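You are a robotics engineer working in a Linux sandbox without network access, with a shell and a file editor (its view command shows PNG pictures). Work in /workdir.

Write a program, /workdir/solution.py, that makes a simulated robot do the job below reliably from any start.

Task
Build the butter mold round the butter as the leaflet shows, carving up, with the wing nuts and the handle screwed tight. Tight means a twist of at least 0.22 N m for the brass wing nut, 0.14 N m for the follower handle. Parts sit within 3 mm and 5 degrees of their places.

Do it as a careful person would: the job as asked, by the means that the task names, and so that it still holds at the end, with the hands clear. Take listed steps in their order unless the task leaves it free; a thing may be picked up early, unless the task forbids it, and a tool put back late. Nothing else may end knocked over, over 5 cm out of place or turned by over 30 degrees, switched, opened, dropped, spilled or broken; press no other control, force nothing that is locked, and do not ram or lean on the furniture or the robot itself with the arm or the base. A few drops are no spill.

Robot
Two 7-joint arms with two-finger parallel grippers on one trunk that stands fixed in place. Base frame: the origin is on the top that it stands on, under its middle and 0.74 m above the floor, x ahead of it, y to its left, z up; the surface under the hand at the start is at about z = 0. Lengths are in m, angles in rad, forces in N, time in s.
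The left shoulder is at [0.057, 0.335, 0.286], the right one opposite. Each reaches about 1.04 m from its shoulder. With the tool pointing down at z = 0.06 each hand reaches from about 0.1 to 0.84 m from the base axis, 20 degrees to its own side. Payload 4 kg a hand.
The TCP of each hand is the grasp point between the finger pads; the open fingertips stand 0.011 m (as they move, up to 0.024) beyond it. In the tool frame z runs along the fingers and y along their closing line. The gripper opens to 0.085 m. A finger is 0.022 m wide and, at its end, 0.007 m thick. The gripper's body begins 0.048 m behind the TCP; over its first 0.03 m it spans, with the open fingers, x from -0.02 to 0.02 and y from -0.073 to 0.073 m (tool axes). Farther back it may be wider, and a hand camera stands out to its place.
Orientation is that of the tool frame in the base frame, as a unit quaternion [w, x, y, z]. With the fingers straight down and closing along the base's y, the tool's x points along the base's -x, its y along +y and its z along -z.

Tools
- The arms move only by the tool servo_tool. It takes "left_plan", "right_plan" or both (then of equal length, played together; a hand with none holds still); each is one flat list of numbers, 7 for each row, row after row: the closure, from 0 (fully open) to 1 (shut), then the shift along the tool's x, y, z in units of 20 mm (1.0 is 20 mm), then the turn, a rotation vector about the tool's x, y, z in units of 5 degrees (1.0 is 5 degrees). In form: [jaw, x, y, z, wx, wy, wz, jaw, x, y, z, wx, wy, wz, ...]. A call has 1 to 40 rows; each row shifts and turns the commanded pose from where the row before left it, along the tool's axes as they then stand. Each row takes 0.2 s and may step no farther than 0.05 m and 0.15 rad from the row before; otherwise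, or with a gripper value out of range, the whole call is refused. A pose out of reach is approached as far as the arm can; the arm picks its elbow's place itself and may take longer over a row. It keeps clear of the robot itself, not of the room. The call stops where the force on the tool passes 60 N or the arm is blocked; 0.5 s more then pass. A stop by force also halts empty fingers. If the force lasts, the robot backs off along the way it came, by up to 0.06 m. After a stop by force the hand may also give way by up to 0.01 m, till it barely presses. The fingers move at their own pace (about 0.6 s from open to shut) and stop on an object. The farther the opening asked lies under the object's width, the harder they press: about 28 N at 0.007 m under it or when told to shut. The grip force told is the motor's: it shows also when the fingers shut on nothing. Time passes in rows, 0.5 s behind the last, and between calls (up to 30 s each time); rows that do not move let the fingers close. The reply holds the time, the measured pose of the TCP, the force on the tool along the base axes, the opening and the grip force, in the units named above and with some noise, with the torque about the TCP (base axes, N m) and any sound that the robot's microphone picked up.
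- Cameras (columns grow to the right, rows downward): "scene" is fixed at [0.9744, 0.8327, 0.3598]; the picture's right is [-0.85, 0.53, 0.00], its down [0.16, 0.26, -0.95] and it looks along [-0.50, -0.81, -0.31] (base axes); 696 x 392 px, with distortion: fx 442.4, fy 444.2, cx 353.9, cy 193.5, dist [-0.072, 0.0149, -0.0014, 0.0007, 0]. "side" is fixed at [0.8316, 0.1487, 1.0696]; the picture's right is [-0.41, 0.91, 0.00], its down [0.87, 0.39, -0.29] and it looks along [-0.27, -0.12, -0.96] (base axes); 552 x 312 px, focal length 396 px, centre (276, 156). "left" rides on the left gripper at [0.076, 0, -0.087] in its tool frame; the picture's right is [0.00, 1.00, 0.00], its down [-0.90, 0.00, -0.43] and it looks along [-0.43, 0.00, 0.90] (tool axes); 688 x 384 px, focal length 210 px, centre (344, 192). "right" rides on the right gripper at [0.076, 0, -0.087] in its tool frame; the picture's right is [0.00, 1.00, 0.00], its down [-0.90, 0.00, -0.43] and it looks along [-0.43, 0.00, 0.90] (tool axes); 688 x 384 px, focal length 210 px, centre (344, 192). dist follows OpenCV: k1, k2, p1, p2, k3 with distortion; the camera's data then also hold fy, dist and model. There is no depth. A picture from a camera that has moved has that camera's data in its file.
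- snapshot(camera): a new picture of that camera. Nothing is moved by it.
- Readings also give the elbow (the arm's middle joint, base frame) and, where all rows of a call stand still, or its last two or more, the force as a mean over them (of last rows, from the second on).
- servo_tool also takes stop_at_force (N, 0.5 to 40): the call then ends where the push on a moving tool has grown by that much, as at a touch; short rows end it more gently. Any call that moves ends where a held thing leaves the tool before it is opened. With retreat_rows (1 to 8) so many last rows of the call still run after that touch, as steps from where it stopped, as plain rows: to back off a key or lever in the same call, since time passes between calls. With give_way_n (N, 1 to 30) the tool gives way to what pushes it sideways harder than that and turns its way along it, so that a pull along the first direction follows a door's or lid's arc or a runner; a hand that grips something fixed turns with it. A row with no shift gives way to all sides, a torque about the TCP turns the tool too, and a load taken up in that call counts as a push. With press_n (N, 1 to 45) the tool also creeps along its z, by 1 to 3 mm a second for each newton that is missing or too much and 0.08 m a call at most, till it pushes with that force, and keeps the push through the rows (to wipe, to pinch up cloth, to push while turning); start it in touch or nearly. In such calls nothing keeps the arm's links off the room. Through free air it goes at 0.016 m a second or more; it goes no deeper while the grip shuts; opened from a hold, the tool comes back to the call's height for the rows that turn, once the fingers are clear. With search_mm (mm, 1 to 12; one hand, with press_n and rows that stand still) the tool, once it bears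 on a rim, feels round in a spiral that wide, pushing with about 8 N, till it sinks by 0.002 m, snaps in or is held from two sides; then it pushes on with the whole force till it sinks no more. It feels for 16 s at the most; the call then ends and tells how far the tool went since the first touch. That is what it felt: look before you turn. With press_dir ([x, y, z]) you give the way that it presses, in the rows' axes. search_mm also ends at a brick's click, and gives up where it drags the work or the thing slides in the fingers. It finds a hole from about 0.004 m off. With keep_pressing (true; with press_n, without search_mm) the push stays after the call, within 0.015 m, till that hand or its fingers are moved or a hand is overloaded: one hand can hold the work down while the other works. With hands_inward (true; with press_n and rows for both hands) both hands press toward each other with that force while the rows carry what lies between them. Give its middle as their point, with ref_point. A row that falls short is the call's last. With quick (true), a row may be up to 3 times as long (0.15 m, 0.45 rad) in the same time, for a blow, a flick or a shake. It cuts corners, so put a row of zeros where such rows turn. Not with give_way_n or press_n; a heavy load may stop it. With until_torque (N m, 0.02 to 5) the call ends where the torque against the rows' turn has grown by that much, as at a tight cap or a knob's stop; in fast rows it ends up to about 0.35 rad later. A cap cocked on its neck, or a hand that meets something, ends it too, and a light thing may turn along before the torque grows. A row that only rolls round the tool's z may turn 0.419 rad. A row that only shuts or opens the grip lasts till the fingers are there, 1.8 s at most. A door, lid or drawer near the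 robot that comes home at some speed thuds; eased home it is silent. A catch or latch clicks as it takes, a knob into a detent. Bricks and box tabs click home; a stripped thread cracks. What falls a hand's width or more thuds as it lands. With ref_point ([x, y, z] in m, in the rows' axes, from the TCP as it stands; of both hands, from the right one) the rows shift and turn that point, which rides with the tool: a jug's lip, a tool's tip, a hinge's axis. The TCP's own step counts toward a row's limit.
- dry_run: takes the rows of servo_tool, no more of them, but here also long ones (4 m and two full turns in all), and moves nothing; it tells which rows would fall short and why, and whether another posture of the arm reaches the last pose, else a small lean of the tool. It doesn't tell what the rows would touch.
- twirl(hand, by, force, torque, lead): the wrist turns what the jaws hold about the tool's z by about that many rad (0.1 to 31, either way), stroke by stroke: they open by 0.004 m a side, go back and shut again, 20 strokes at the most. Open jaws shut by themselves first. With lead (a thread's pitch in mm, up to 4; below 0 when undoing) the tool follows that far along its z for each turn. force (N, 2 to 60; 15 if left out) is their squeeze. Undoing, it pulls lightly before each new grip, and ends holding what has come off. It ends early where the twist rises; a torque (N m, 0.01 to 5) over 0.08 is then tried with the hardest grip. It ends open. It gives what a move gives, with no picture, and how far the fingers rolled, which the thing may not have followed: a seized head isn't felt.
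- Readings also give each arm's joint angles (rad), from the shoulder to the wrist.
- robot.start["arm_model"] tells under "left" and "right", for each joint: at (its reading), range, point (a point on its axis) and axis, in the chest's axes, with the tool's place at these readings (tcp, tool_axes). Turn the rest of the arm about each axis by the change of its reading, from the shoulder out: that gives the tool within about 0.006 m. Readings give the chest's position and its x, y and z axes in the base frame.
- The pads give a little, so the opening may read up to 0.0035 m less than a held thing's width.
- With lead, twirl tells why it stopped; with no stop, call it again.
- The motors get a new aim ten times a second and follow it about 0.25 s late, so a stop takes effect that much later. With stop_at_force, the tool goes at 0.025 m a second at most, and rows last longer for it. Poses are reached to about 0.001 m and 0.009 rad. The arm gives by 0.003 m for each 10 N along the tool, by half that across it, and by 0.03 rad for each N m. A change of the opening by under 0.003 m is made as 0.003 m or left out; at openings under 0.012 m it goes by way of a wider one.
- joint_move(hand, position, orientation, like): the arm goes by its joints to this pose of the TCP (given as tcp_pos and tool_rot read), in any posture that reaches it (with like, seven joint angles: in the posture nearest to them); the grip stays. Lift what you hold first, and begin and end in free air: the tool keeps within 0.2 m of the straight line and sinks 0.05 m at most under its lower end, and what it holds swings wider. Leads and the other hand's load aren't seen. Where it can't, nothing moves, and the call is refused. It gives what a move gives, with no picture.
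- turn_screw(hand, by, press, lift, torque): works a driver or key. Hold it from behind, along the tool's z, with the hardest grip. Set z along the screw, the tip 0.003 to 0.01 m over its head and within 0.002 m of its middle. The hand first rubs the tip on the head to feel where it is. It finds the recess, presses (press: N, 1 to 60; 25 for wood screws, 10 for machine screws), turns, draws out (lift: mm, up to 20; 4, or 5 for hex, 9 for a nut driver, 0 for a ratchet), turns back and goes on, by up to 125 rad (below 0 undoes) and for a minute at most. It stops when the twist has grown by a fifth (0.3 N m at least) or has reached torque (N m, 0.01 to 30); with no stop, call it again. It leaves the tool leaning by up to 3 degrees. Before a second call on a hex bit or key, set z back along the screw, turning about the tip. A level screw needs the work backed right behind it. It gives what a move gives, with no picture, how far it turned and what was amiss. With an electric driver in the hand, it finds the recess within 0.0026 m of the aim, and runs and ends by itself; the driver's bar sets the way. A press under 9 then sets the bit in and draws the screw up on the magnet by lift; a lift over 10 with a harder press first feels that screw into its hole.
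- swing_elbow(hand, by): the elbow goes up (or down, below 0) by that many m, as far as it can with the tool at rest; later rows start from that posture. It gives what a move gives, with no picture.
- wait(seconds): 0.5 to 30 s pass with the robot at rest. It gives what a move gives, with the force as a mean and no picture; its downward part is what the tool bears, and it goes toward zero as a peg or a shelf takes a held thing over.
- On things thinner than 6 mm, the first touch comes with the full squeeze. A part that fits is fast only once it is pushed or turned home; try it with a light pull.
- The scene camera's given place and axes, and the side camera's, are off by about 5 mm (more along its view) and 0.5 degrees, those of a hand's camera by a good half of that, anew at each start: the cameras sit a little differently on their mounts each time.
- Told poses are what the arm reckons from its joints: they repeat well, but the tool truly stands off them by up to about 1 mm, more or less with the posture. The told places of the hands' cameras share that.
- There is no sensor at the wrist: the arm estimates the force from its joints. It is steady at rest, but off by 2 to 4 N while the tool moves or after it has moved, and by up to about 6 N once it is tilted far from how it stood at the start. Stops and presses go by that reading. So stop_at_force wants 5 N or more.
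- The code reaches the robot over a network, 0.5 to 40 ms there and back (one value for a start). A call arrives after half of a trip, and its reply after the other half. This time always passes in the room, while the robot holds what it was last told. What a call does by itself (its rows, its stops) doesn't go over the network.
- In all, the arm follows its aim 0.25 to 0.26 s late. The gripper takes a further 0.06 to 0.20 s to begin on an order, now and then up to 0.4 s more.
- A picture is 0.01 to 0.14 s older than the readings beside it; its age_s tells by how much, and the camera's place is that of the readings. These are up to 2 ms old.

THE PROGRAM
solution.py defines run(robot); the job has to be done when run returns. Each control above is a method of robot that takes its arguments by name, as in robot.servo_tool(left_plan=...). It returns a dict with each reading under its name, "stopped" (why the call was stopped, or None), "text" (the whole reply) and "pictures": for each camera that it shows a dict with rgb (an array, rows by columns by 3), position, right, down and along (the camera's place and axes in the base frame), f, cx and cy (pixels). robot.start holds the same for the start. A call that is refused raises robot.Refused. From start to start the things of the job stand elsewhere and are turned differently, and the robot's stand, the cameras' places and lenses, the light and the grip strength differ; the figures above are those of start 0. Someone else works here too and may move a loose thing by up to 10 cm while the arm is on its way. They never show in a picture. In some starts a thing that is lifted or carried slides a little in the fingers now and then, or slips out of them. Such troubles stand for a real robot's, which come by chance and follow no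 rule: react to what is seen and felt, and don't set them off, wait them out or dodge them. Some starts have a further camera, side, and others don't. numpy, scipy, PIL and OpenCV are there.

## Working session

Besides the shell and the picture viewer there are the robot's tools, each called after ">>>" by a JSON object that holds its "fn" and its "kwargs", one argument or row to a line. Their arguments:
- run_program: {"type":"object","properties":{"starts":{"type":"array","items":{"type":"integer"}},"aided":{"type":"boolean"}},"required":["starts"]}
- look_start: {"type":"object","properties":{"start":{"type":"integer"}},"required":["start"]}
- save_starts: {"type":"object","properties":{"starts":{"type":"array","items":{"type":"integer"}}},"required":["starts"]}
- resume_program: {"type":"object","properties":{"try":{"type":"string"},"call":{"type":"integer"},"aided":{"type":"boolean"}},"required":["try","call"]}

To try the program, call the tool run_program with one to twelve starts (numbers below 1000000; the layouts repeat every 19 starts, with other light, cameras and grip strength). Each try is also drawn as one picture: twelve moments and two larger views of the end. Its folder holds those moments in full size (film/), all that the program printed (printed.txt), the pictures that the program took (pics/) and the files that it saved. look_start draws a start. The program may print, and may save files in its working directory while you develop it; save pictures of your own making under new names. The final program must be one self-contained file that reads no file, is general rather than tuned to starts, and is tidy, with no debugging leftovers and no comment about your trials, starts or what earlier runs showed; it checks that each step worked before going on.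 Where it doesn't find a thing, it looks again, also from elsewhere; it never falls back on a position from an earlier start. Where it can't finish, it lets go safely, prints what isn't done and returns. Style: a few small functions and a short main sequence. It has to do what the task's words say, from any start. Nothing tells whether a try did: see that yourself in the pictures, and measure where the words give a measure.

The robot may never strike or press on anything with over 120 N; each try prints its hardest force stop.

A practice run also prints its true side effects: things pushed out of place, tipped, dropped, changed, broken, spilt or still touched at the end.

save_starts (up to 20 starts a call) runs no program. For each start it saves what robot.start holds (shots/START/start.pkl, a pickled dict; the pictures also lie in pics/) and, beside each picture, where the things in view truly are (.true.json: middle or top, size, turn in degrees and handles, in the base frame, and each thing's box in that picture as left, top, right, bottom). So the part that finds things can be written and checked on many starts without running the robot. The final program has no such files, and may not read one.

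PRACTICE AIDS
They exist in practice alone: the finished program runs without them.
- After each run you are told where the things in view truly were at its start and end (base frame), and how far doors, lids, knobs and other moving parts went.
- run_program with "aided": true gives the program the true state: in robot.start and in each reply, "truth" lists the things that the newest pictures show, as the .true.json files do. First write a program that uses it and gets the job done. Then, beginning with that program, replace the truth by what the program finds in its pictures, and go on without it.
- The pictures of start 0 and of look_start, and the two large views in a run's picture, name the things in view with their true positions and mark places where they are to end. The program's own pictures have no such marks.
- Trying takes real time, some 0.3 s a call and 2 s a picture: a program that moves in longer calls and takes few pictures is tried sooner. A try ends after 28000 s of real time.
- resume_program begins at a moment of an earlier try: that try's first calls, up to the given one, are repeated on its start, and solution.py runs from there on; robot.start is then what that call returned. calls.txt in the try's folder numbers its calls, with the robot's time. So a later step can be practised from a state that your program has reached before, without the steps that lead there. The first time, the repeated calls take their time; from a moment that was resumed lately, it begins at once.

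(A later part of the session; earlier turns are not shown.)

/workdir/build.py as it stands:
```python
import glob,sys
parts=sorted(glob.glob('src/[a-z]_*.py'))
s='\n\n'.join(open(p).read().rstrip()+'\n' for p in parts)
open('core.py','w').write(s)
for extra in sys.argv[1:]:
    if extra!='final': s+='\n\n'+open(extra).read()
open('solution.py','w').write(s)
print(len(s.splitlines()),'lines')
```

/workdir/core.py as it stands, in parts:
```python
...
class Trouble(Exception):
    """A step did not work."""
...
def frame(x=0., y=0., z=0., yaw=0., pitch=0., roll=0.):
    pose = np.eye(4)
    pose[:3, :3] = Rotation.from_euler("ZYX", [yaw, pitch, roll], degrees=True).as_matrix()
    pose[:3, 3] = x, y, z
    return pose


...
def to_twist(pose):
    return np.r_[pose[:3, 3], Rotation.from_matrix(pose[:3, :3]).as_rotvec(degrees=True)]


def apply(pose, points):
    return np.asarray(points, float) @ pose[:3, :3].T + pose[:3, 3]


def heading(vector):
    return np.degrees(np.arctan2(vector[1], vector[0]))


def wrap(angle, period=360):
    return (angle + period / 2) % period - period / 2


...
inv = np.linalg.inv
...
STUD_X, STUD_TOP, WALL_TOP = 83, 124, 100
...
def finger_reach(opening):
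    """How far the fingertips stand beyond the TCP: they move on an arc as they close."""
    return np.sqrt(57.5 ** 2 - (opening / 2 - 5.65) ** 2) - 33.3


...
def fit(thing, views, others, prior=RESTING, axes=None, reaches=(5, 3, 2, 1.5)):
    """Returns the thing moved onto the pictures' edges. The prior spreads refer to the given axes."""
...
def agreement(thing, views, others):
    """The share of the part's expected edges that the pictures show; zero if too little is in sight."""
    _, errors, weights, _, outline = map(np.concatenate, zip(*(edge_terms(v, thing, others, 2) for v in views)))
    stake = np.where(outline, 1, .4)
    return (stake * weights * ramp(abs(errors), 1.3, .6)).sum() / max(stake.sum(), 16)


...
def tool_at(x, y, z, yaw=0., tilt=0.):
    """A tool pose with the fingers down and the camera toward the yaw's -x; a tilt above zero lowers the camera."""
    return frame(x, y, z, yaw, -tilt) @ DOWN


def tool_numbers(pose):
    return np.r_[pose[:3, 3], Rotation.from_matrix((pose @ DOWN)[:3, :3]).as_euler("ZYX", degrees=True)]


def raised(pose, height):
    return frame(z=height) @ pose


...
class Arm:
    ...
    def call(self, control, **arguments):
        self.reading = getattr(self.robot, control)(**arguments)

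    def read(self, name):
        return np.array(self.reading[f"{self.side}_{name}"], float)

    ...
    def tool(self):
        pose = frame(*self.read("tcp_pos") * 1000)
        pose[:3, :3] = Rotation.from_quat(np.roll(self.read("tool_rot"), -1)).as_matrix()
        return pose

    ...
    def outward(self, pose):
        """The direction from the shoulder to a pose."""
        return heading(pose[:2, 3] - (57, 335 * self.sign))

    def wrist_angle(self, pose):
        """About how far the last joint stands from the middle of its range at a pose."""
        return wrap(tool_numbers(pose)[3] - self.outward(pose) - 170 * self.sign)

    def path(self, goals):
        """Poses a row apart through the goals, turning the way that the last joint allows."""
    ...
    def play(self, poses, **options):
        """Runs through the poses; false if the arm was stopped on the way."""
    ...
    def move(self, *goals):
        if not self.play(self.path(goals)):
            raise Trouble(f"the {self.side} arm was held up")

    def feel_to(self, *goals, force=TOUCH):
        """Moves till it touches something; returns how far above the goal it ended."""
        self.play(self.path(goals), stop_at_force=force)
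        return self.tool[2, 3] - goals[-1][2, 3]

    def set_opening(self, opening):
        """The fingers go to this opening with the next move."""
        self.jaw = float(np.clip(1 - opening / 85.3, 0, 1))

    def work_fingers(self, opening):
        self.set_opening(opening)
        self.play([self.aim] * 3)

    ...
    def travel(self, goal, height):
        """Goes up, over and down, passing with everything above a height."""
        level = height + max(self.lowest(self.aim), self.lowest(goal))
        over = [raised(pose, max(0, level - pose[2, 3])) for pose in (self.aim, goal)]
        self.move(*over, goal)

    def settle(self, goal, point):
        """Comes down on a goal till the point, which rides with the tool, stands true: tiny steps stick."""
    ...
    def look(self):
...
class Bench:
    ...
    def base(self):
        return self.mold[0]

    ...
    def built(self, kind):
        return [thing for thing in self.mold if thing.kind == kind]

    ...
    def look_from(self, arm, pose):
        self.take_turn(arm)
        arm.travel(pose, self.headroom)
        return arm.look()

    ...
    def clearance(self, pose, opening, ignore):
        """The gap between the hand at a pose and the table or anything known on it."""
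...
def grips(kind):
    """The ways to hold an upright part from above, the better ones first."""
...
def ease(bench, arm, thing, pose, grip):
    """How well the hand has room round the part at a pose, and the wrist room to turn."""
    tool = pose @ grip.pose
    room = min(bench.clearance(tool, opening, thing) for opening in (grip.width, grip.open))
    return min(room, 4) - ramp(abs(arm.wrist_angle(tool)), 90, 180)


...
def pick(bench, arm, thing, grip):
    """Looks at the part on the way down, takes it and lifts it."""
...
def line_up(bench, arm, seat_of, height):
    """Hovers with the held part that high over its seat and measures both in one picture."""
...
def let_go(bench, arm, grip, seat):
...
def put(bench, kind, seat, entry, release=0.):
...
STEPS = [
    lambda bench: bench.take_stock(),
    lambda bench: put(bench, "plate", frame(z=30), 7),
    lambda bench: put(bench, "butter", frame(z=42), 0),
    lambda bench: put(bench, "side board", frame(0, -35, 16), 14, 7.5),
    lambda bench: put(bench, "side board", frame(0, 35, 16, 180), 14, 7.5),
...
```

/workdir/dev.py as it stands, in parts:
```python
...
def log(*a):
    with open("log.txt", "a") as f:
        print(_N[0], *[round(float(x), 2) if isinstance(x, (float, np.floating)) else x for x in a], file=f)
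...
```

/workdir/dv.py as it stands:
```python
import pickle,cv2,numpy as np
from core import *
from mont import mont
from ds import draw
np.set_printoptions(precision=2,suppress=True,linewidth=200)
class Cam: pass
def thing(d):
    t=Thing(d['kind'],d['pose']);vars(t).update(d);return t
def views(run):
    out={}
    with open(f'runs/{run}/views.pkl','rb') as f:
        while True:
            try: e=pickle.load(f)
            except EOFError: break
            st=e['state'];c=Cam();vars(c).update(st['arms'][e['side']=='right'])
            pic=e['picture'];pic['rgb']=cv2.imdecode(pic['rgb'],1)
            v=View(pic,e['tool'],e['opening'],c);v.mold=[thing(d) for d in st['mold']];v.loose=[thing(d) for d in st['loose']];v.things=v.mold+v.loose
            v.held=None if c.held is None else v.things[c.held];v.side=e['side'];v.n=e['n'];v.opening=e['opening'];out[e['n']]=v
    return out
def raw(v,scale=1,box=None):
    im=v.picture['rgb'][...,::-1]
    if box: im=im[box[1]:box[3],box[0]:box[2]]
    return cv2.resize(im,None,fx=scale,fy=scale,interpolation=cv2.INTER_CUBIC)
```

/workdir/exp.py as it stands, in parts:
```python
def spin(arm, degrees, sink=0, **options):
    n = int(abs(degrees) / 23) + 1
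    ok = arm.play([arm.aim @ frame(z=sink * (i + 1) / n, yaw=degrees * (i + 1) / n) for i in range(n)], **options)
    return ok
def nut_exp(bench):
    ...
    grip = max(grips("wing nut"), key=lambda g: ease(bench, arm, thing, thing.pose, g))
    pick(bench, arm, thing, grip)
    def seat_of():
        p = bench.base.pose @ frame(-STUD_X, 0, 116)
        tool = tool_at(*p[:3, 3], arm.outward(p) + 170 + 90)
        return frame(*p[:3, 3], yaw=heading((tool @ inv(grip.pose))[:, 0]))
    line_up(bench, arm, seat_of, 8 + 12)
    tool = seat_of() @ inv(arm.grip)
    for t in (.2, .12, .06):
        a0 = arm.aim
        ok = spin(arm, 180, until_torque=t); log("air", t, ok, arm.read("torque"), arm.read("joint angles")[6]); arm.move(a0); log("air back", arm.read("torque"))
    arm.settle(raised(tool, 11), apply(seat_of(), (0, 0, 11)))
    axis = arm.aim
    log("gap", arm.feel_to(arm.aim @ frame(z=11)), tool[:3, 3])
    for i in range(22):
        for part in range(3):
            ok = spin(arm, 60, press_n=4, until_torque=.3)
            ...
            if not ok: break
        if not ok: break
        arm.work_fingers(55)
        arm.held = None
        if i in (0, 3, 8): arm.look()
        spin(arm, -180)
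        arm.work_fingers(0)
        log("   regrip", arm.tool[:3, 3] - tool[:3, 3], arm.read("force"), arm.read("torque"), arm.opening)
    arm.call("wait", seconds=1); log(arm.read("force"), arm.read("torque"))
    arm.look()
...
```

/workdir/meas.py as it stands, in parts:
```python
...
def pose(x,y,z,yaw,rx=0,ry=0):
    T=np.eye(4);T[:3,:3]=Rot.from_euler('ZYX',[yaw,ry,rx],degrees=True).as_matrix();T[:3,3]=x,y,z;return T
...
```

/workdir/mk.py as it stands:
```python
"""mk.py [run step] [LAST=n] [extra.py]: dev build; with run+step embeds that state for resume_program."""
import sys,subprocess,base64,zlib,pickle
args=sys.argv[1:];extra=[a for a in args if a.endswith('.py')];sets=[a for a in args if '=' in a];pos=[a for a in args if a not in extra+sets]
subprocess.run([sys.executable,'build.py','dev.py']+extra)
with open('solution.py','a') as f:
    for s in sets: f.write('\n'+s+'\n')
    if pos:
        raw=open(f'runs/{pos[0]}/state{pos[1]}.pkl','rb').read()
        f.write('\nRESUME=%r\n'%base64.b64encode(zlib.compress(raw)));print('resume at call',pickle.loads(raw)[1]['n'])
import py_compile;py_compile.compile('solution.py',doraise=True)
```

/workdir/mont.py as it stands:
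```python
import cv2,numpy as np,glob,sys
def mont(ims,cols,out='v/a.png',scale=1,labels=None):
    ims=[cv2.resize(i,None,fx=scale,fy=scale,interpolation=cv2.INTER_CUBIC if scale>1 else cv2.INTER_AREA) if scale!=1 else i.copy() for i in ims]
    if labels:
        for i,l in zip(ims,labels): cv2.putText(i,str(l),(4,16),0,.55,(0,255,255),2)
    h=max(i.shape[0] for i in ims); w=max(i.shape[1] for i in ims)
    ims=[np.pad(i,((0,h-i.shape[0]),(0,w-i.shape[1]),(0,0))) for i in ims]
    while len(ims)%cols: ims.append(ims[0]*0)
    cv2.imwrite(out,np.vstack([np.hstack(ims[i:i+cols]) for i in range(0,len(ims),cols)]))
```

>>> {"fn": "resume_program", "kwargs": {
  "try": "008_start1",
  "call": 219
}}

```text
start 1: the program ran to its end; ended at 457 s after 56 calls; force stops 0; side effects: mold nut is still touched; picture: runs/010_start1/film.png
truly, at the start (base frame, m): mold base middle [0.49, -0.017, 0.062], turned 179.0 degrees; carved plate middle [0.385, 0.175, 0.018], turned 90.0 degrees; butter block middle [0.568, -0.346, 0.03], turned 90.0 degrees; side board middle [0.368, -0.348, 0.046], turned 90.0 degrees; end board middle [0.483, -0.407, 0.039], turned 90.0 degrees; yoke middle [0.425, 0.282, 0.02], turned 90.0 degrees; side board middle [0.423, -0.347, 0.046], turned 90.0 degrees; end board middle [0.483, -0.287, 0.039], turned 90.0 degrees; yoke middle [0.442, 0.367, 0.018], turned -161.0 degrees; follower board middle [0.48, 0.175, 0.025], turned 90.0 degrees; brass wing nut middle [0.58, 0.145, 0.014], turned 90.0 degrees; brass wing nut middle [0.548, 0.235, 0.012], turned 144.0 degrees; follower handle middle [0.604, 0.394, 0.015], turned 19.0 degrees; enamel tray middle [0.485, 0.23, 0.008], turned 90.0 degrees; butter mold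 leaflet middle [0.194, -0.041, 0.133], turned 91.0 degrees; enamel tray middle [0.478, -0.347, 0.01], turned 90.0 degrees
truly, at the end (base frame, m): mold base middle [0.491, -0.018, 0.062], turned 179.0 degrees; carved plate middle [0.491, -0.017, 0.036], turned 179.0 degrees; butter block middle [0.492, -0.016, 0.068], turned -1.0 degrees; side board middle [0.492, 0.017, 0.058], turned 179.0 degrees; end board middle [0.558, -0.019, 0.065], turned 89.0 degrees; yoke middle [0.575, -0.02, 0.1], turned -1.0 degrees; side board middle [0.491, -0.053, 0.058], turned -1.0 degrees; end board middle [0.424, -0.019, 0.065], turned 90.0 degrees; yoke middle [0.408, -0.016, 0.1], turned 180.0 degrees; follower board middle [0.48, 0.175, 0.025], turned 90.0 degrees; brass wing nut middle [0.408, -0.016, 0.129], turned 63.0 degrees; brass wing nut middle [0.546, 0.236, 0.011], turned 144.0 degrees; follower handle middle [0.604, 0.394, 0.015], turned 19.0 degrees; butter mold leaflet middle [0.194, -0.041, 0.133], turned 91.0 degrees; enamel tray middle [0.478, -0.347, 0.01], turned 90.0 degrees; enamel tray middle [0.485, 0.23, 0.008], turned 90.0 degrees
```

```bash
cd /workdir; cat runs/010_start1/log.txt | cut -c1-200
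```

```text
220 STEP 9
226 pick wing nut [579.89 144.9    3.35  -0.09  -0.17  89.84] 0.72 0.83
232 line up [-0.08  0.02 -0.03 -0.   -0.01  0.  ] [0.85 0.61 0.49 0.   0.   0.01] 0.12 0.97
233 air 0.2 True [-0.14 -0.15  0.12] 1.02
234 air back [-0.11 -0.18  0.  ]
235 air 0.12 True [-0.07 -0.17 -0.04] 0.95
236 air back [ 0.   -0.23  0.08]
237 air 0.06 True [ 0.   -0.25 -0.11] 0.89
238 air back [ 0.   -0.29 -0.08]
242 gap 5.81 [407.26 -15.6  152.79]
243 stroke 0 True [-0.46  0.5   5.61] [-1.8  3.2  2.4] [ 0.01 -0.41  0.02] 3.8 -0.98 None
244 stroke 0 True [0.24 0.9  5.51] [0.6 4.6 2.7] [-0.29 -0.08 -0.02] 3.8 -0.03 None
245 stroke 0 True [0.74 0.5  5.31] [1.1 1.7 5.2] [-0.22 -0.2   0.02] 3.8 0.94 None
250    regrip [-0.16 -0.5   3.11] [-1.9  2.   1. ] [-0.34 -0.35  0.02] 3.8
251 stroke 1 True [-0.46  0.3   3.01] [-1.8  3.1  4.1] [0.14 0.02 0.08] 3.8 0.01 None
252 stroke 1 True [0.44 0.6  2.91] [-1.9  4.   2.2] [-0.33 -0.41 -0.1 ] 3.8 0.88 None
253 stroke 1 True [0.84 0.3  2.61] [0.1 3.  3.8] [-0.09 -0.3   0.11] 3.8 1.75 None
256    regrip [ 0.14 -0.6   1.91] [-1.6  1.8  3.1] [-0.06 -0.34 -0.01] 3.8
257 stroke 2 True [ 0.14 -0.2   1.71] [-1.4  2.   3.8] [-0.11 -0.08  0.18] 3.8 0.3 None
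258 stroke 2 True [ 0.44 -0.1   1.51] [0.  2.6 4.7] [-0.27 -0.18  0.01] 3.8 1.16 None
259 stroke 2 True [ 0.64 -0.4   1.31] [1.6 1.1 6.4] [ 0.   -0.08 -0.04] 3.8 2.02 None
262    regrip [ 0.04 -0.6   1.71] [-0.2 -0.1  4.6] [-0.04 -0.21  0.05] 3.8
263 stroke 3 True [ 0.04 -0.2   1.51] [-1.4  1.3  4. ] [ 0.13 -0.06 -0.01] 3.8 0.33 None
264 stroke 3 True [0.44 0.   1.41] [0.  0.7 5.4] [ 0.05 -0.13  0.11] 3.8 1.2 None
265 stroke 3 True [ 0.74 -0.2   1.21] [1.6 1.3 3.9] [ 0.01 -0.21  0.09] 3.8 2.05 None
270    regrip [ 0.44 -0.4   0.91] [-0.2  2.   2.3] [-0.12 -0.08 -0.12] 3.8
271 stroke 4 True [ 0.44 -0.3   0.71] [-0.5  2.   5.4] [-0.33 -0.04  0.01] 3.8 0.41 None
272 stroke 4 True [ 0.34 -0.4   0.51] [-1.4  1.9  5. ] [-0.18 -0.27 -0.13] 3.8 1.3 None
273 stroke 4 False [ 0.44 -0.5   0.41] [ 0.7 -0.5  1.4] [0.01 0.01 0.01] 3.8 1.76 stopped in row 2 (left hand): the torque grew by the amount asked; the commanded pose is now the measured one
274 [ 0.5 -0.4  0.8] [0.01 0.01 0.02]
276 STEP 10
```

```bash
cd /workdir; tail -9 runs/010_start1/calls.log | cut -c1-260; ls runs/010_start1/film; python - <<'E'
from dv import *
import glob
V=views('010_start1');print(list(V))
f=cv2.imread('runs/010_start1/film.png');print(f.shape)
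mont([raw(V[n],3,(240,150,450,330)) for n in list(V)[3:]]+[cv2.resize(cv2.imread(sorted(glob.glob('runs/010_start1/film/*'))[-1]),(630,354))],2)
E
```

```text
268 snapshot {'camera': 'left'} 
269 servo_tool {'left_plan': 8} p [407.1 -16.3 152.5] F [-0.7, 2.5, -0.8] T [-0.24, -0.18, -0.11] w 55.3 0.1 q7 -0.52 
270 servo_tool {'left_plan': 3} p [407.7 -16.  153.7] F [-0.2, 2.0, 2.3] T [-0.12, -0.08, -0.12] w 3.8 33.3 q7 -0.52 
271 servo_tool {'left_plan': 3, 'press_n': 4, 'until_torque': 0.3} p [407.7 -15.9 153.5] F [-0.5, 2.0, 5.4] T [-0.33, -0.04, 0.01] w 3.8 33.8 q7 0.415 
272 servo_tool {'left_plan': 3, 'press_n': 4, 'until_torque': 0.3} p [407.6 -16.  153.3] F [-1.4, 1.9, 5.0] T [-0.18, -0.27, -0.13] w 3.8 33.2 q7 1.302 
273 servo_tool {'left_plan': 3, 'press_n': 4, 'until_torque': 0.3} p [407.7 -16.1 153.2] F [0.7, -0.5, 1.4] T [0.01, 0.01, 0.01] w 3.8 33.5 q7 1.758 STOP stopped in row 2 (left hand): the torque grew by the amount asked; the commanded pose is now the measured 
274 wait {'seconds': 1} 
275 wait {'seconds': 0.5} 
276 snapshot {'camera': 'left'} 
00_341s.png
01_362s.png
02_362s.png
03_386s.png
04_386s.png
05_407s.png
06_407s.png
07_431s.png
08_431s.png
09_455s.png
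10_455s.png
11_457s.png
[223, 226, 232, 248, 268, 276]
(1000, 1280, 3)
```

View /workdir/v/a.png

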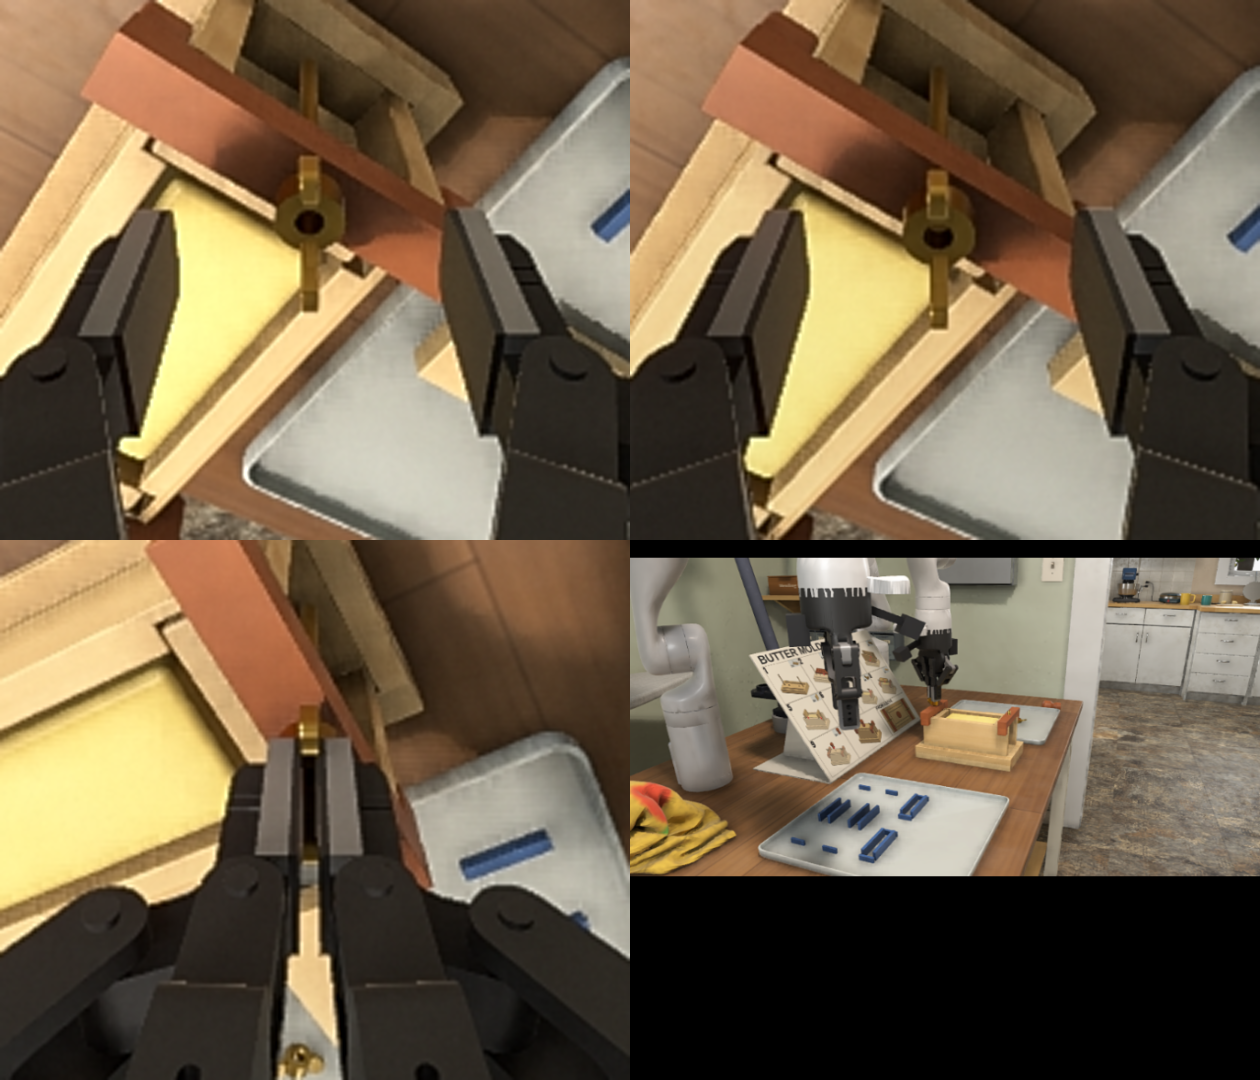

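```bash
cd /workdir; python - <<'E'
s=open('exp.py').read()
a=s.index('    for t in (.2');b=s.index('    arm.call("wait", seconds=1)')
s=s[:a]+'''    arm.move(raised(tool, 11))
    axis = arm.aim
    log("gap", arm.feel_to(arm.aim @ frame(z=11)), tool[:3, 3])
    arm.move(arm.aim @ frame(z=.7))
    done = False
    for i in range(22):
        start = arm.aim
        ok = spin(arm, 180, .5, until_torque=.15)
        log("stroke", i, ok, arm.tool[:3, 3] - tool[:3, 3], arm.read("force"), arm.read("torque"), arm.opening, to_twist(inv(start) @ arm.tool)[5], arm.reading["stopped"])
        if not ok:
            for k in range(14):
                spin(arm, 3); arm.call("wait", seconds=.5)
                log("   probe", to_twist(inv(start) @ arm.tool)[5], arm.read("force"), arm.read("torque"), arm.opening, [l for l in arm.reading["text"].split("\\n") if "sound" in l or "heard" in l])
                if k == 3 and abs(arm.read("torque")[2]) < .1: break
            else: break
            arm.move(start @ frame(z=.5, yaw=179.9))
        arm.set_opening(50); arm.held = None
        arm.play([arm.aim] * 2 + [arm.aim @ frame(yaw=-22.5 * (j + 1)) for j in range(8)])
        arm.work_fingers(0)
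'''+s[b:]
open('exp.py','w').write(s)
E
python mk.py 008_start1 9 exp.py
```

```text
956 lines
resume at call 220
```

>>> {"fn": "resume_program", "kwargs": {
  "try": "008_start1",
  "call": 219
}}

```text
start 1: the program ran to its end; ended at 525 s after 110 calls; force stops 0; side effects: mold nut is still touched; picture: runs/011_start1/film.png
truly, at the start (base frame, m): mold base middle [0.49, -0.017, 0.062], turned 179.0 degrees; carved plate middle [0.385, 0.175, 0.018], turned 90.0 degrees; butter block middle [0.568, -0.346, 0.03], turned 90.0 degrees; side board middle [0.368, -0.348, 0.046], turned 90.0 degrees; end board middle [0.483, -0.407, 0.039], turned 90.0 degrees; yoke middle [0.425, 0.282, 0.02], turned 90.0 degrees; side board middle [0.423, -0.347, 0.046], turned 90.0 degrees; end board middle [0.483, -0.287, 0.039], turned 90.0 degrees; yoke middle [0.442, 0.367, 0.018], turned -161.0 degrees; follower board middle [0.48, 0.175, 0.025], turned 90.0 degrees; brass wing nut middle [0.58, 0.145, 0.014], turned 90.0 degrees; brass wing nut middle [0.548, 0.235, 0.012], turned 144.0 degrees; follower handle middle [0.604, 0.394, 0.015], turned 19.0 degrees; enamel tray middle [0.485, 0.23, 0.008], turned 90.0 degrees; butter mold leaflet middle [0.194, -0.041, 0.133], turned 91.0 degrees; enamel tray middle [0.478, -0.347, 0.01], turned 90.0 degrees
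truly, at the end (base frame, m): mold base middle [0.49, -0.017, 0.062], turned 178.0 degrees; carved plate middle [0.489, -0.016, 0.036], turned 178.0 degrees; butter block middle [0.491, -0.015, 0.068], turned -2.0 degrees; side board middle [0.491, 0.018, 0.058], turned 178.0 degrees; end board middle [0.557, -0.018, 0.065], turned 87.0 degrees; yoke middle [0.573, -0.02, 0.1], turned -2.0 degrees; side board middle [0.488, -0.052, 0.058], turned -2.0 degrees; end board middle [0.423, -0.017, 0.065], turned 89.0 degrees; yoke middle [0.407, -0.014, 0.1], turned 178.0 degrees; follower board middle [0.48, 0.175, 0.025], turned 90.0 degrees; brass wing nut middle [0.407, -0.014, 0.126], turned 153.0 degrees; brass wing nut middle [0.546, 0.236, 0.011], turned 144.0 degrees; follower handle middle [0.604, 0.394, 0.015], turned 19.0 degrees; butter mold leaflet middle [0.194, -0.041, 0.133], turned 91.0 degrees; enamel tray middle [0.478, -0.347, 0.01], turned 90.0 degrees; enamel tray middle [0.485, 0.23, 0.008], turned 90.0 degrees
```

```bash
cd /workdir; cat runs/011_start1/log.txt | cut -c1-150
```

```text
220 STEP 9
226 pick wing nut [579.89 144.9    3.35  -0.09  -0.17  89.84] 0.72 0.83
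232 line up [-0.09  0.04 -0.09  0.   -0.03  0.01] [ 1.61  0.52  0.42  0.    0.   -0.16] 0.12 0.92
234 gap 4.13 [407.94 -15.5  152.57]
236 stroke 0 True [-0.34  2.    3.83] [-2.5  2.4  3.9] [ 0.04 -0.28  0.11] 3.8 -179.89 None
239 stroke 1 True [-0.24  1.1   2.03] [ 2.4  2.6 -0.1] [-0.26 -0.11  0.1 ] 3.8 -179.89 None
242 stroke 2 True [0.16 1.8  1.33] [ 2.9  2.2 -0.6] [-0.32 -0.01  0.04] 3.8 180.0 None
245 stroke 3 True [-0.74  0.7   1.33] [-0.6 -0.8  0.3] [ 0.05 -0.57  0.11] 3.8 -179.86 None
248 stroke 4 False [-0.14  0.7   0.53] [-0.2  0.6 -0.9] [-0.21 -0.01 -0.02] 3.8 60.12 stopped in row 3 (left hand): the torque grew by the amount aske
250    probe 63.04 [-0.7 -0.4  0.8] [ 0.2  -0.27  0.11] 3.8 []
252    probe 66.27 [-1.6 -0.6  0.6] [ 0.11 -0.25  0.  ] 3.8 []
254    probe 69.46 [-1.3 -1.2 -1.2] [ 0.19 -0.19  0.13] 3.8 []
256    probe 72.0 [-1.2 -0.1  0.4] [-0.05 -0.21  0.05] 3.8 []
260 stroke 5 True [-1.14  1.2  -0.27] [ 2.9  3.  -0.7] [-0.32 -0.17  0.07] 3.8 -179.9 None
263 stroke 6 True [-2.54  0.6  -0.47] [-0.3  2.   2.6] [-0.31 -0.06 -0.03] 3.8 -179.9 None
266 stroke 7 False [-2.14  0.3  -0.97] [-1.1  1.7  0.4] [ 0.04 -0.25  0.09] 3.8 -179.28 stopped in row 8 (left hand): the torque grew by the amount as
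268    probe -176.53 [-1.8  0.6 -0.9] [-0.12 -0.44 -0.03] 3.8 []
270    probe -173.56 [1.3 1.2 0.2] [-0.18  0.12 -0.12] 3.8 []
272    probe -170.5 [ 0.8 -0.1 -2. ] [ 0.1  -0.01  0.06] 3.8 []
274    probe -167.58 [ 0.8  0.5 -0.6] [-0.11  0.01  0.  ] 3.8 []
278 stroke 8 True [-2.14  1.7   0.03] [-5.8  2.   2.2] [-0.08 -0.27  0.05] 3.8 -179.8 None
281 stroke 9 True [-0.64  2.3  -1.57] [ 0.6  1.4 -1.3] [ 0.27 -0.1   0.05] 3.8 179.73 None
284 stroke 10 True [-0.44  3.1  -2.27] [-0.7  1.1  0.9] [ 0.1  -0.34 -0.08] 3.8 179.84 None
287 stroke 11 False [-1.24  2.4  -2.57] [0.  2.5 0.7] [-0.23 -0.01 -0.07] 3.8 4.52 stopped in row 2 (left hand): the torque grew by the amount asked; 
289    probe 7.13 [0.7 3.1 0.6] [-0.09  0.06 -0.06] 3.8 []
291    probe 10.18 [-1.6  4.3  0.9] [-0.08 -0.03 -0.1 ] 3.8 []
293    probe 12.99 [-0.5 -0.2 -0.5] [ 0.1  -0.11 -0.14] 3.8 []
295    probe 16.03 [-1.9  4.4  0.6] [-0.41 -0.13  0.06] 3.8 []
299 stroke 12 False [-1.64  1.   -2.67] [ 0.9 -1.   0.6] [-0.05  0.07 -0.18] 3.8 21.57 stopped in row 2 (left hand): the torque grew by the amount ask
301    probe 23.76 [-1.5  0.2 -0.2] [-0.15 -0.35  0.14] 3.8 []
303    probe 26.63 [1.4 1.2 1.6] [-0.17  0.23  0.01] 3.8 []
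305    probe 29.62 [-2.2  1.4  0.2] [-0.31 -0.62  0.16] 3.8 []
307    probe 32.6 [ 2.1 -0.5 -0.4] [-0.02  0.05  0.14] 3.8 []
309    probe 35.69 [-2.6  1.1  0.6] [-0.08 -0.56  0.29] 3.8 []
311    probe 38.79 [-0.4 -0.6  0. ] [ 0.02 -0.31  0.22] 3.8 []
313    probe 41.54 [-1.1  0.8  1. ] [-0.15 -0.05  0.28] 3.8 []
315    probe 44.53 [-2.2  1.3  1.1] [-0.23 -0.24  0.1 ] 3.8 []
317    probe 47.75 [ 0.2  0.8 -0.4] [-0.25 -0.22  0.19] 3.8 []
319    probe 50.4 [ 0.7 -0.5  0.4] [-0.04 -0.08  0.17] 3.8 []
321    probe 53.52 [ 0.4 -0.1  0.6] [-0.04 -0.04  0.19] 4.6 []
323    probe 56.56 [0.9 0.2 0.6] [ 0.07 -0.08  0.31] 4.6 []
325    probe 59.59 [-1.2  2.6  1.4] [-0.37 -0.31  0.3 ] 4.6 []
327    probe 62.54 [-3.8  3.3 -0.1] [ 0.   -0.57  0.2 ] 4.6 []
328 [-1.8  3.1 -0.6] [ 0.03 -0.36  0.09]
330 STEP 10
```

```bash
cd /workdir; python - <<'E'
s=open('exp.py').read()
a=s.index('    done = False');b=s.index('    arm.call("wait", seconds=1)')
s=s[:a]+'''    arm.held = None
    for i in range(16):
        start = arm.aim
        ok = spin(arm, 180, .5, **({"until_torque": .15} if i > 9 else {}))
        log("stroke", i, ok, arm.tool[:3, 3] - tool[:3, 3], arm.read("force"), arm.read("torque"), arm.opening, to_twist(inv(start) @ arm.tool)[5], arm.reading["stopped"])
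        if not ok:
            for k in range(22):
                spin(arm, 6); T = [arm.read("torque")[2]]
                for j in range(3 if k > 1 else 1):
                    arm.play([arm.aim @ frame(yaw=-2), arm.aim @ frame(yaw=.1)]); T.append(arm.read("torque")[2])
                log("   probe", to_twist(inv(start) @ arm.tool)[5], np.array(T), np.mean(T), arm.opening, arm.read("finger_force"), [l for l in arm.reading["text"].split("\\n") if "sound" in l or "heard" in l])
                if k == 1 and abs(np.mean(T)) < .08: break
                if k in (5, 13, 21):
                    arm.look(); log(robot_truth(arm))
            else: break
            arm.move(start @ frame(z=.5, yaw=179.9))
        arm.set_opening(50)
        arm.play([arm.aim] * 2 + [arm.aim @ frame(yaw=-22.5 * (j + 1)) for j in range(8)])
        arm.work_fingers(0)
'''+s[b:]+'''
def robot_truth(arm):
    r = arm.robot.snapshot(camera="scene")
    return [t for t in r.get("truth", []) if "nut" in t["name"] and t["centre"][2] > .1 or "base" in t["name"]]
'''
open('exp.py','w').write(s)
E
python mk.py 008_start1 9 exp.py
```

```text
964 lines
resume at call 220
```

>>> {"fn": "resume_program", "kwargs": {
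  "try": "008_start1",
  "call": 219,
  "aided": true
}}

```text
start 1: the program ran to its end; ended at 555 s after 158 calls; force stops 0; side effects: mold nut is still touched; picture: runs/012_start1/film.png
truly, at the start (base frame, m): mold base middle [0.49, -0.017, 0.062], turned 179.0 degrees; carved plate middle [0.385, 0.175, 0.018], turned 90.0 degrees; butter block middle [0.568, -0.346, 0.03], turned 90.0 degrees; side board middle [0.368, -0.348, 0.046], turned 90.0 degrees; end board middle [0.483, -0.407, 0.039], turned 90.0 degrees; yoke middle [0.425, 0.282, 0.02], turned 90.0 degrees; side board middle [0.423, -0.347, 0.046], turned 90.0 degrees; end board middle [0.483, -0.287, 0.039], turned 90.0 degrees; yoke middle [0.442, 0.367, 0.018], turned -161.0 degrees; follower board middle [0.48, 0.175, 0.025], turned 90.0 degrees; brass wing nut middle [0.58, 0.145, 0.014], turned 90.0 degrees; brass wing nut middle [0.548, 0.235, 0.012], turned 144.0 degrees; follower handle middle [0.604, 0.394, 0.015], turned 19.0 degrees; enamel tray middle [0.485, 0.23, 0.008], turned 90.0 degrees; butter mold leaflet middle [0.194, -0.041, 0.133], turned 91.0 degrees; enamel tray middle [0.478, -0.347, 0.01], turned 90.0 degrees
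truly, at the end (base frame, m): mold base middle [0.429, -0.093, 0.062], turned 106.0 degrees; carved plate middle [0.429, -0.093, 0.036], turned 107.0 degrees; butter block middle [0.431, -0.094, 0.068], turned -73.0 degrees; side board middle [0.463, -0.083, 0.058], turned 106.0 degrees; end board middle [0.45, -0.156, 0.065], turned 16.0 degrees; yoke middle [0.453, -0.172, 0.1], turned -75.0 degrees; side board middle [0.395, -0.102, 0.058], turned -74.0 degrees; end board middle [0.412, -0.028, 0.065], turned 15.0 degrees; yoke middle [0.405, -0.013, 0.1], turned 106.0 degrees; follower board middle [0.48, 0.175, 0.025], turned 90.0 degrees; brass wing nut middle [0.406, -0.013, 0.126], turned 62.0 degrees; brass wing nut middle [0.546, 0.236, 0.011], turned 144.0 degrees; follower handle middle [0.604, 0.394, 0.015], turned 19.0 degrees; butter mold leaflet middle [0.194, -0.041, 0.133], turned 91.0 degrees; enamel tray middle [0.477, -0.349, 0.01], turned 91.0 degrees; enamel tray middle [0.485, 0.23, 0.008], turned 90.0 degrees
```

```bash
cd /workdir; cat runs/012_start1/log.txt | cut -c1-420 | grep -v "stroke [0-8] "
```

```text
220 STEP 9
226 pick wing nut [579.86 145.33   2.92  -0.1   -0.06  86.88] 0.72 0.73
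232 line up [-0.07  0.07 -0.05 -0.   -0.06  0.  ] [ 1.25  0.51  0.49  0.    0.   -0.04] 0.17 0.95
234 gap 4.19 [407.38 -15.78 152.81]
263 stroke 9 True [-0.18  2.28 -2.71] [0.  3.6 3.4] [ 0.26 -0.17 -0.1 ] 3.8 -179.88 None
266 stroke 10 False [-0.68  2.18 -2.81] [ 0.3  0.8 -0.2] [-0.01  0.02  0.  ] 3.8 58.45 stopped in row 3 (left hand): the torque grew by the amount asked; the commanded pose is now the measured one
268    probe 64.57 [ 0.05 -0.06] -0.0 3.8 33.9 []
270    probe 70.55 [-0.04  0.19] 0.07 3.8 33.5 []
274 stroke 11 False [-1.58  2.48 -1.51] [-0.9  1.  -1.2] [-0.09 -0.31 -0.14] 3.8 176.11 stopped in row 8 (left hand): the torque grew by the amount asked; the commanded pose is now the measured one
276    probe -178.23 [0.15 0.05] 0.1 3.8 33.2 []
278    probe -171.95 [ 0.14 -0.01] 0.07 3.8 33.8 []
282 stroke 12 False [-1.98  2.58 -2.91] [-0.5  1.2  1.6] [-0.26 -0.12 -0.26] 3.8 16.33 stopped in row 2 (left hand): the torque grew by the amount asked; the commanded pose is now the measured one
284    probe 21.44 [0.23 0.16] 0.2 3.8 34.1 []
286    probe 27.31 [0.4  0.22] 0.31 3.8 33.1 []
290    probe 33.73 [0.27 0.13 0.3  0.25] 0.24 3.8 33.8 []
294    probe 40.15 [0.22 0.33 0.2  0.18] 0.23 3.8 33.4 []
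298    probe 46.24 [0.44 0.3  0.16 0.22] 0.28 3.8 33.4 []
302    probe 52.6 [0.49 0.39 0.2  0.3 ] 0.35 3.8 33.6 []
305 [{'name': 'mold base', 'centre': [0.489, -0.015, 0.062], 'size': [0.21, 0.112, 0.124], 'yaw': 179.0, 'tilt': 0, 'foot_top_z': [0.0, 0.124]}, {'name': 'brass wing nut', 'centre': [0.406, -0.013, 0.126], 'size': [0.036, 0.016, 0.02], 'yaw': 163.0, 'tilt': 0, 'foot_top_z': [0.116, 0.135]}]
309    probe 58.99 [0.46 0.44 0.34 0.41] 0.41 4.6 33.3 []
313    probe 65.13 [0.66 0.36 0.47 0.23] 0.43 4.6 33.7 []
317    probe 71.22 [0.83 0.64 0.35 0.42] 0.56 4.6 33.3 []
321    probe 77.67 [0.6  0.5  0.42 0.47] 0.5 4.6 34.0 []
325    probe 84.0 [0.35 0.38 0.31 0.38] 0.35 4.6 33.1 []
329    probe 90.25 [0.35 0.28 0.23 0.33] 0.3 3.8 33.3 []
333    probe 96.72 [0.51 0.34 0.43 0.32] 0.4 4.6 33.2 []
337    probe 103.05 [0.39 0.33 0.35 0.31] 0.34 4.6 33.0 []
340 [{'name': 'mold base', 'centre': [0.479, -0.053, 0.062], 'size': [0.21, 0.112, 0.124], 'yaw': 152.0, 'tilt': 0, 'foot_top_z': [0.0, 0.124]}, {'name': 'brass wing nut', 'centre': [0.406, -0.013, 0.126], 'size': [0.036, 0.016, 0.02], 'yaw': 113.0, 'tilt': 0, 'foot_top_z': [0.116, 0.135]}]
344    probe 109.21 [0.19 0.2  0.11 0.34] 0.21 4.6 33.4 []
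348    probe 115.4 [0.41 0.33 0.34 0.19] 0.32 4.6 32.9 []
352    probe 121.82 [0.34 0.36 0.11 0.36] 0.29 4.6 33.8 []
356    probe 128.14 [0.27 0.45 0.41 0.36] 0.37 4.6 33.5 []
360    probe 134.47 [0.33 0.16 0.38 0.28] 0.29 3.8 34.0 []
364    probe 140.66 [0.42 0.35 0.48 0.19] 0.36 4.6 33.2 []
368    probe 146.98 [0.41 0.55 0.32 0.28] 0.39 4.6 33.7 []
372    probe 153.21 [0.24 0.35 0.47 0.36] 0.35 4.6 32.8 []
375 [{'name': 'mold base', 'centre': [0.429, -0.093, 0.062], 'size': [0.21, 0.112, 0.124], 'yaw': 106.0, 'tilt': 0, 'foot_top_z': [0.0, 0.124]}, {'name': 'brass wing nut', 'centre': [0.406, -0.013, 0.126], 'size': [0.036, 0.016, 0.02], 'yaw': 63.0, 'tilt': 0, 'foot_top_z': [0.116, 0.135]}]
376 [ 1.1 -1.3 -0.3] [0.07 0.07 0.19]
378 STEP 10
```

```bash
cd /workdir
cat > exp.py <<'E'
def twist(arm):
    samples = [arm.read("torque")[2]]
    for _ in range(4):
        arm.play([arm.aim @ frame(yaw=-2), arm.aim])
        samples.append(arm.read("torque")[2])
    log("   twist", np.array(samples), np.mean(samples), arm.opening)
    return np.mean(samples)

def turn(arm, axis, lead, end, **options):
    begin = wrap(to_twist(inv(axis) @ arm.aim)[5] - 120) + 120
    angles = np.linspace(begin, end, int(abs(end - begin) / 23) + 2)
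    done = arm.play([axis @ frame(z=2.5 + lead * angle / 360, yaw=angle) for angle in angles], **options)
    return end if done else wrap(to_twist(inv(axis) @ arm.aim)[5] - 120) + 120

def screw_tight(arm, grip, lead, wanted, clear):
    start = arm.aim
    for stroke in range(24):
        axis, angle = start @ frame(z=lead * stroke / 2), 0
        arm.work_fingers(0)
        while angle < 180:
            angle = turn(arm, axis, lead, 180, until_torque=.6 * wanted)
            log("stroke", stroke, angle, arm.tool[:3, 3] - start[:3, 3], arm.read("force"), arm.read("torque"), arm.opening)
            if arm.reading["stopped"]:
                angle = turn(arm, axis, lead, angle + 3)
                for _ in range(6):
                    torque = twist(arm)
                    if torque > wanted: return
                    if torque < .1: break
                    angle = turn(arm, axis, lead, angle + min(20, 5 + (wanted - torque) / .006))
        arm.set_opening(clear)
        end = axis @ frame(z=lead / 2)
        arm.play([end @ frame(yaw=a) for a in (angle, angle, *np.linspace(angle, 0, int(angle / 23) + 2))])
    raise Trouble("not tight")

def screw_on(bench, kind, where, entry, wanted, lead):
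    thing = [t for t in bench.loose if t.kind == kind and t.upright][0]
    arm = bench.arms[0]
    if kind == "handle": thing.pose = frame(*thing.pose[:3, 3], yaw=180)
    grip = max(grips(kind), key=lambda g: ease(bench, arm, thing, thing.pose, g))
    pick(bench, arm, thing, grip)
    def seat_of():
        p = where()
        tool = tool_at(*p[:3, 3], arm.outward(p) + 170 + 90)
        return frame(*p[:3, 3], yaw=heading((tool @ inv(grip.pose))[:, 0]))
    line_up(bench, arm, seat_of, entry + 12)
    tool = seat_of() @ inv(arm.grip)
    arm.settle(raised(tool, entry + 3), apply(seat_of(), (0, 0, entry + 3)))
    log("gap", arm.feel_to(arm.aim @ frame(z=entry + 3)))
    screw_tight(arm, grip, lead, wanted, 50 if kind == "wing nut" else 42)
    grip.open = 50
    let_go(bench, arm, grip, arm.tool @ arm.grip)

def stand_up(bench, kind, spot):
    thing = [t for t in bench.loose if t.kind == kind and not t.upright][0]
    arm = bench.arms[0]
    up = thing.pose[:3, 2]
    yaw = heading(up) + 180
    width, at, tilt, low = (36, 14.5, 25, 7) if kind == "wing nut" else (32, 37, 28, 10)
    def tool_for():
        yaw = heading(thing.pose[:3, 2]) + 180
        point = apply(thing.pose, (0, 0, at))
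        if kind == "wing nut":
            return tool_at(*point - (0, 0, low), yaw, tilt) @ frame(-7, 0, -finger_reach(width) - 2)
        return tool_at(*point, yaw, tilt) @ frame(0, 0, low - finger_reach(width))
    arm.set_opening(85)
    views = [bench.look_from(arm, raised(tool_at(*thing.middle, yaw), 130))]
    prior = np.array([30, 30, 3, 8, 8, 20])
    thing.pose = fit(thing, views, bench.things, prior).pose
    arm.set_opening(width + 12)
    arm.move(raised(tool_for(), 50))
    views.append(arm.look())
    thing.pose = fit(thing, views, bench.things, prior).pose
    tool = tool_for()
    log("lying", thing.middle, thing.pose[:3, :3].ravel(), agreement(thing, views[:1], bench.things), agreement(thing, views[1:], bench.things), bench.clearance(tool, width, thing), bench.clearance(tool, width + 12, thing), arm.wrist_angle(tool), arm.read("joint angles"))
    log("gap", arm.feel_to(raised(tool, 25), tool))
    arm.work_fingers(width - 8)
    log("width", arm.opening, arm.read("force"))
    arm.held, arm.grip = thing, inv(arm.tool) @ thing.pose
    arm.move(raised(arm.aim, 40))
    arm.look()
    now = arm.aim @ arm.grip
    down = tool_at(*spot, 4, arm.outward(frame(*spot)) + 180, tilt - np.degrees(np.arccos(now[2, 2])))
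    down[:3, 3] += (*spot, 4) - (down @ arm.grip)[:3, 3]
    log("down", tool_numbers(down), bench.clearance(down, width + 12, thing), to_twist(down @ arm.grip))
    rows = arm.rows(arm.path([raised(down, 100), down]))
    r = arm.robot.dry_run(**{k: v[:280] for k, v in rows.items()}); log("dry", {k: v for k, v in r.items() if k != "pictures"})
    arm.travel(raised(down, 15), 60)
    log(arm.read("joint angles"), arm.read("force"), to_twist(inv(raised(down, 15)) @ arm.tool))
    arm.look()
    log("gap", arm.feel_to(raised(down, -3)) - 3)
    thing.pose = arm.tool @ arm.grip
    arm.work_fingers(width + 14)
    arm.held = None
    arm.move(arm.aim @ frame(z=-25), raised(arm.aim @ frame(z=-35), 40))
    arm.look()
    thing.pose = frame(*thing.pose[:2, 3], 4, heading(thing.pose[:3, 0]))

STEPS += [
  lambda b: screw_on(b, "wing nut", lambda: b.base.pose @ frame(-STUD_X, 0, 116), 8, .34, 1),
  lambda b: stand_up(b, "wing nut", (570, 310)),
  lambda b: put(b, "follower", frame(z=94), 6),
  lambda b: stand_up(b, "handle", (520, 290)),
  lambda b: screw_on(b, "handle", lambda: b.built("follower")[0].pose @ frame(z=16), 10, .24, 1),
]
E
python mk.py 008_start1 9 exp.py
```

```text
1023 lines
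resume at call 220
```

>>> {"fn": "resume_program", "kwargs": {
  "try": "008_start1",
  "call": 219
}}

```text
start 1: the program ran to its end; ended at 510 s after 91 calls; force stops 0; side effects: none; picture: runs/013_start1/film.png
truly, at the start (base frame, m): mold base middle [0.49, -0.017, 0.062], turned 179.0 degrees; carved plate middle [0.385, 0.175, 0.018], turned 90.0 degrees; butter block middle [0.568, -0.346, 0.03], turned 90.0 degrees; side board middle [0.368, -0.348, 0.046], turned 90.0 degrees; end board middle [0.483, -0.407, 0.039], turned 90.0 degrees; yoke middle [0.425, 0.282, 0.02], turned 90.0 degrees; side board middle [0.423, -0.347, 0.046], turned 90.0 degrees; end board middle [0.483, -0.287, 0.039], turned 90.0 degrees; yoke middle [0.442, 0.367, 0.018], turned -161.0 degrees; follower board middle [0.48, 0.175, 0.025], turned 90.0 degrees; brass wing nut middle [0.58, 0.145, 0.014], turned 90.0 degrees; brass wing nut middle [0.548, 0.235, 0.012], turned 144.0 degrees; follower handle middle [0.604, 0.394, 0.015], turned 19.0 degrees; enamel tray middle [0.485, 0.23, 0.008], turned 90.0 degrees; butter mold leaflet middle [0.194, -0.041, 0.133], turned 91.0 degrees; enamel tray middle [0.478, -0.347, 0.01], turned 90.0 degrees
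truly, at the end (base frame, m): mold base middle [0.488, -0.018, 0.062], turned 179.0 degrees; carved plate middle [0.488, -0.017, 0.036], turned 179.0 degrees; butter block middle [0.49, -0.016, 0.068], turned -1.0 degrees; side board middle [0.49, 0.017, 0.058], turned 179.0 degrees; end board middle [0.555, -0.019, 0.065], turned 88.0 degrees; yoke middle [0.572, -0.02, 0.1], turned -1.0 degrees; side board middle [0.488, -0.053, 0.058], turned -1.0 degrees; end board middle [0.422, -0.019, 0.065], turned 90.0 degrees; yoke middle [0.405, -0.017, 0.1], turned 179.0 degrees; follower board middle [0.48, 0.175, 0.025], turned 90.0 degrees; brass wing nut middle [0.406, -0.016, 0.126], turned 154.0 degrees; brass wing nut middle [0.55, 0.241, 0.01], turned 160.0 degrees; follower handle middle [0.604, 0.394, 0.015], turned 19.0 degrees; enamel tray middle [0.485, 0.23, 0.008], turned 90.0 degrees; enamel tray middle [0.478, -0.347, 0.01], turned 90.0 degrees; yellow t-shirt middle [0.163, -0.536, 0.034], its own corners (two of the hem, then the upper outer ends) [[0.163, -0.467, 0.002], [0.163, -0.524, 0.001], [0.07, -0.565, 0.001], [0.245, -0.477, 0.005]], the middle of its top edge [0.158, -0.627, 0.002], 21% lying open
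FAILED Trouble('the left arm was held up')
```

```bash
cd /workdir; cat runs/013_start1/log.txt | cut -c1-420 
```

```text
220 STEP 9
226 pick wing nut [579.86 145.33   2.92  -0.1   -0.06  86.88] 0.72 0.73
232 line up [ 0.29  0.09  0.16 -0.    0.07 -0.  ] [-1.17  0.53  0.49  0.    0.   -0.05] 0.29 0.97
237 gap 5.78
239 stroke 0 180 [ 1.6  1.2 -0.4] [1.3 1.2 3.8] [-0.06 -0.34 -0.08] 3.8
242 stroke 1 180 [ 0.   0.3 -1.2] [-0.4  2.9  5.2] [-0.07 -0.22  0.15] 3.8
245 stroke 2 180 [ 0.3  0.8 -1.9] [0.7 1.1 4.4] [ 0.12 -0.07 -0.07] 3.8
248 stroke 3 180 [ 0.3  1.  -2.6] [-0.7  3.5  5.3] [ 0.04 -0.39  0.04] 3.8
251 stroke 4 180 [ 0.   0.7 -3.6] [0.4 0.9 5. ] [ 0.06 -0.19  0.02] 3.8
254 stroke 5 180 [ 0.2  0.3 -4.4] [1.2 1.8 5. ] [-0.04 -0.04  0.09] 3.8
257 stroke 6 180 [-0.2  0.6 -5.3] [0.4 2.8 7. ] [-0.25 -0.31  0.02] 3.8
260 stroke 7 180 [ 0.1  0.5 -6.1] [0.  2.2 3.6] [ 0.06 -0.3   0.05] 3.8
263 stroke 8 180 [-0.4  0.2 -7.2] [-2.   2.7  2.4] [-0.09 -0.22 -0.05] 3.8
266 stroke 9 24.47 [-0.5  0.2 -7.6] [ 0.8 -1.2 -1.1] [ 0.05  0.05 -0.06] 3.8
271    twist [ 0.08 -0.01 -0.05  0.01  0.01] 0.01 3.8
272 stroke 9 180 [ 0.3  1.  -7.9] [-2.6  1.2  0.4] [ 0.27 -0.47  0.  ] 3.8
275 stroke 10 180 [ 0.1  0.5 -5.8] [0.  2.  5.5] [0.1  0.07 0.02] 3.8
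278 stroke 11 179.75 [ 0.3  0.5 -6.5] [-1.  -0.6 -0.7] [ 0.12 -0.29  0.14] 3.8
283    twist [0.32 0.17 0.08 0.22 0.07] 0.17 3.8
288    twist [0.26 0.25 0.24 0.36 0.1 ] 0.24 3.8
293    twist [0.37 0.28 0.29 0.09 0.25] 0.26 3.8
298    twist [0.53 0.37 0.39 0.17 0.32] 0.36 3.8
302 placed wing nut [ 1.29  0.81  0.21 -0.02 -0.01 -0.16] 0.55
302 STEP 10
308 lying [546.71 235.43  11.35] [-0.77 -0.23  0.6   0.58  0.15  0.8  -0.27  0.96  0.02] 0.58 0.66 2.06 3.53 73.87 [-0.43  1.09 -0.9   1.3   0.41  1.26 -1.23]
309 gap 0.26
310 width 26.9 [0.7 2.4 7.8]
311 Traceback (most recent call last):
  File "solution.py", line 913, in run
    STEPS[i](bench)
    ~~~~~~~~^^^^^^^
  File "solution.py", line 1019, in <lambda>
    lambda b: stand_up(b, "wing nut", (570, 310)),
              ~~~~~~~~^^^^^^^^^^^^^^^^^^^^^^^^^^^
  File "solution.py", line 998, in stand_up
    arm.move(raised(arm.aim, 40))
    ~~~~~~~~^^^^^^^^^^^^^^^^^^^^^
  File "solution.py", line 600, in move
    raise Trouble(f"the {self.side} arm was held up")
<run_path>.Trouble: the left arm was held up
```

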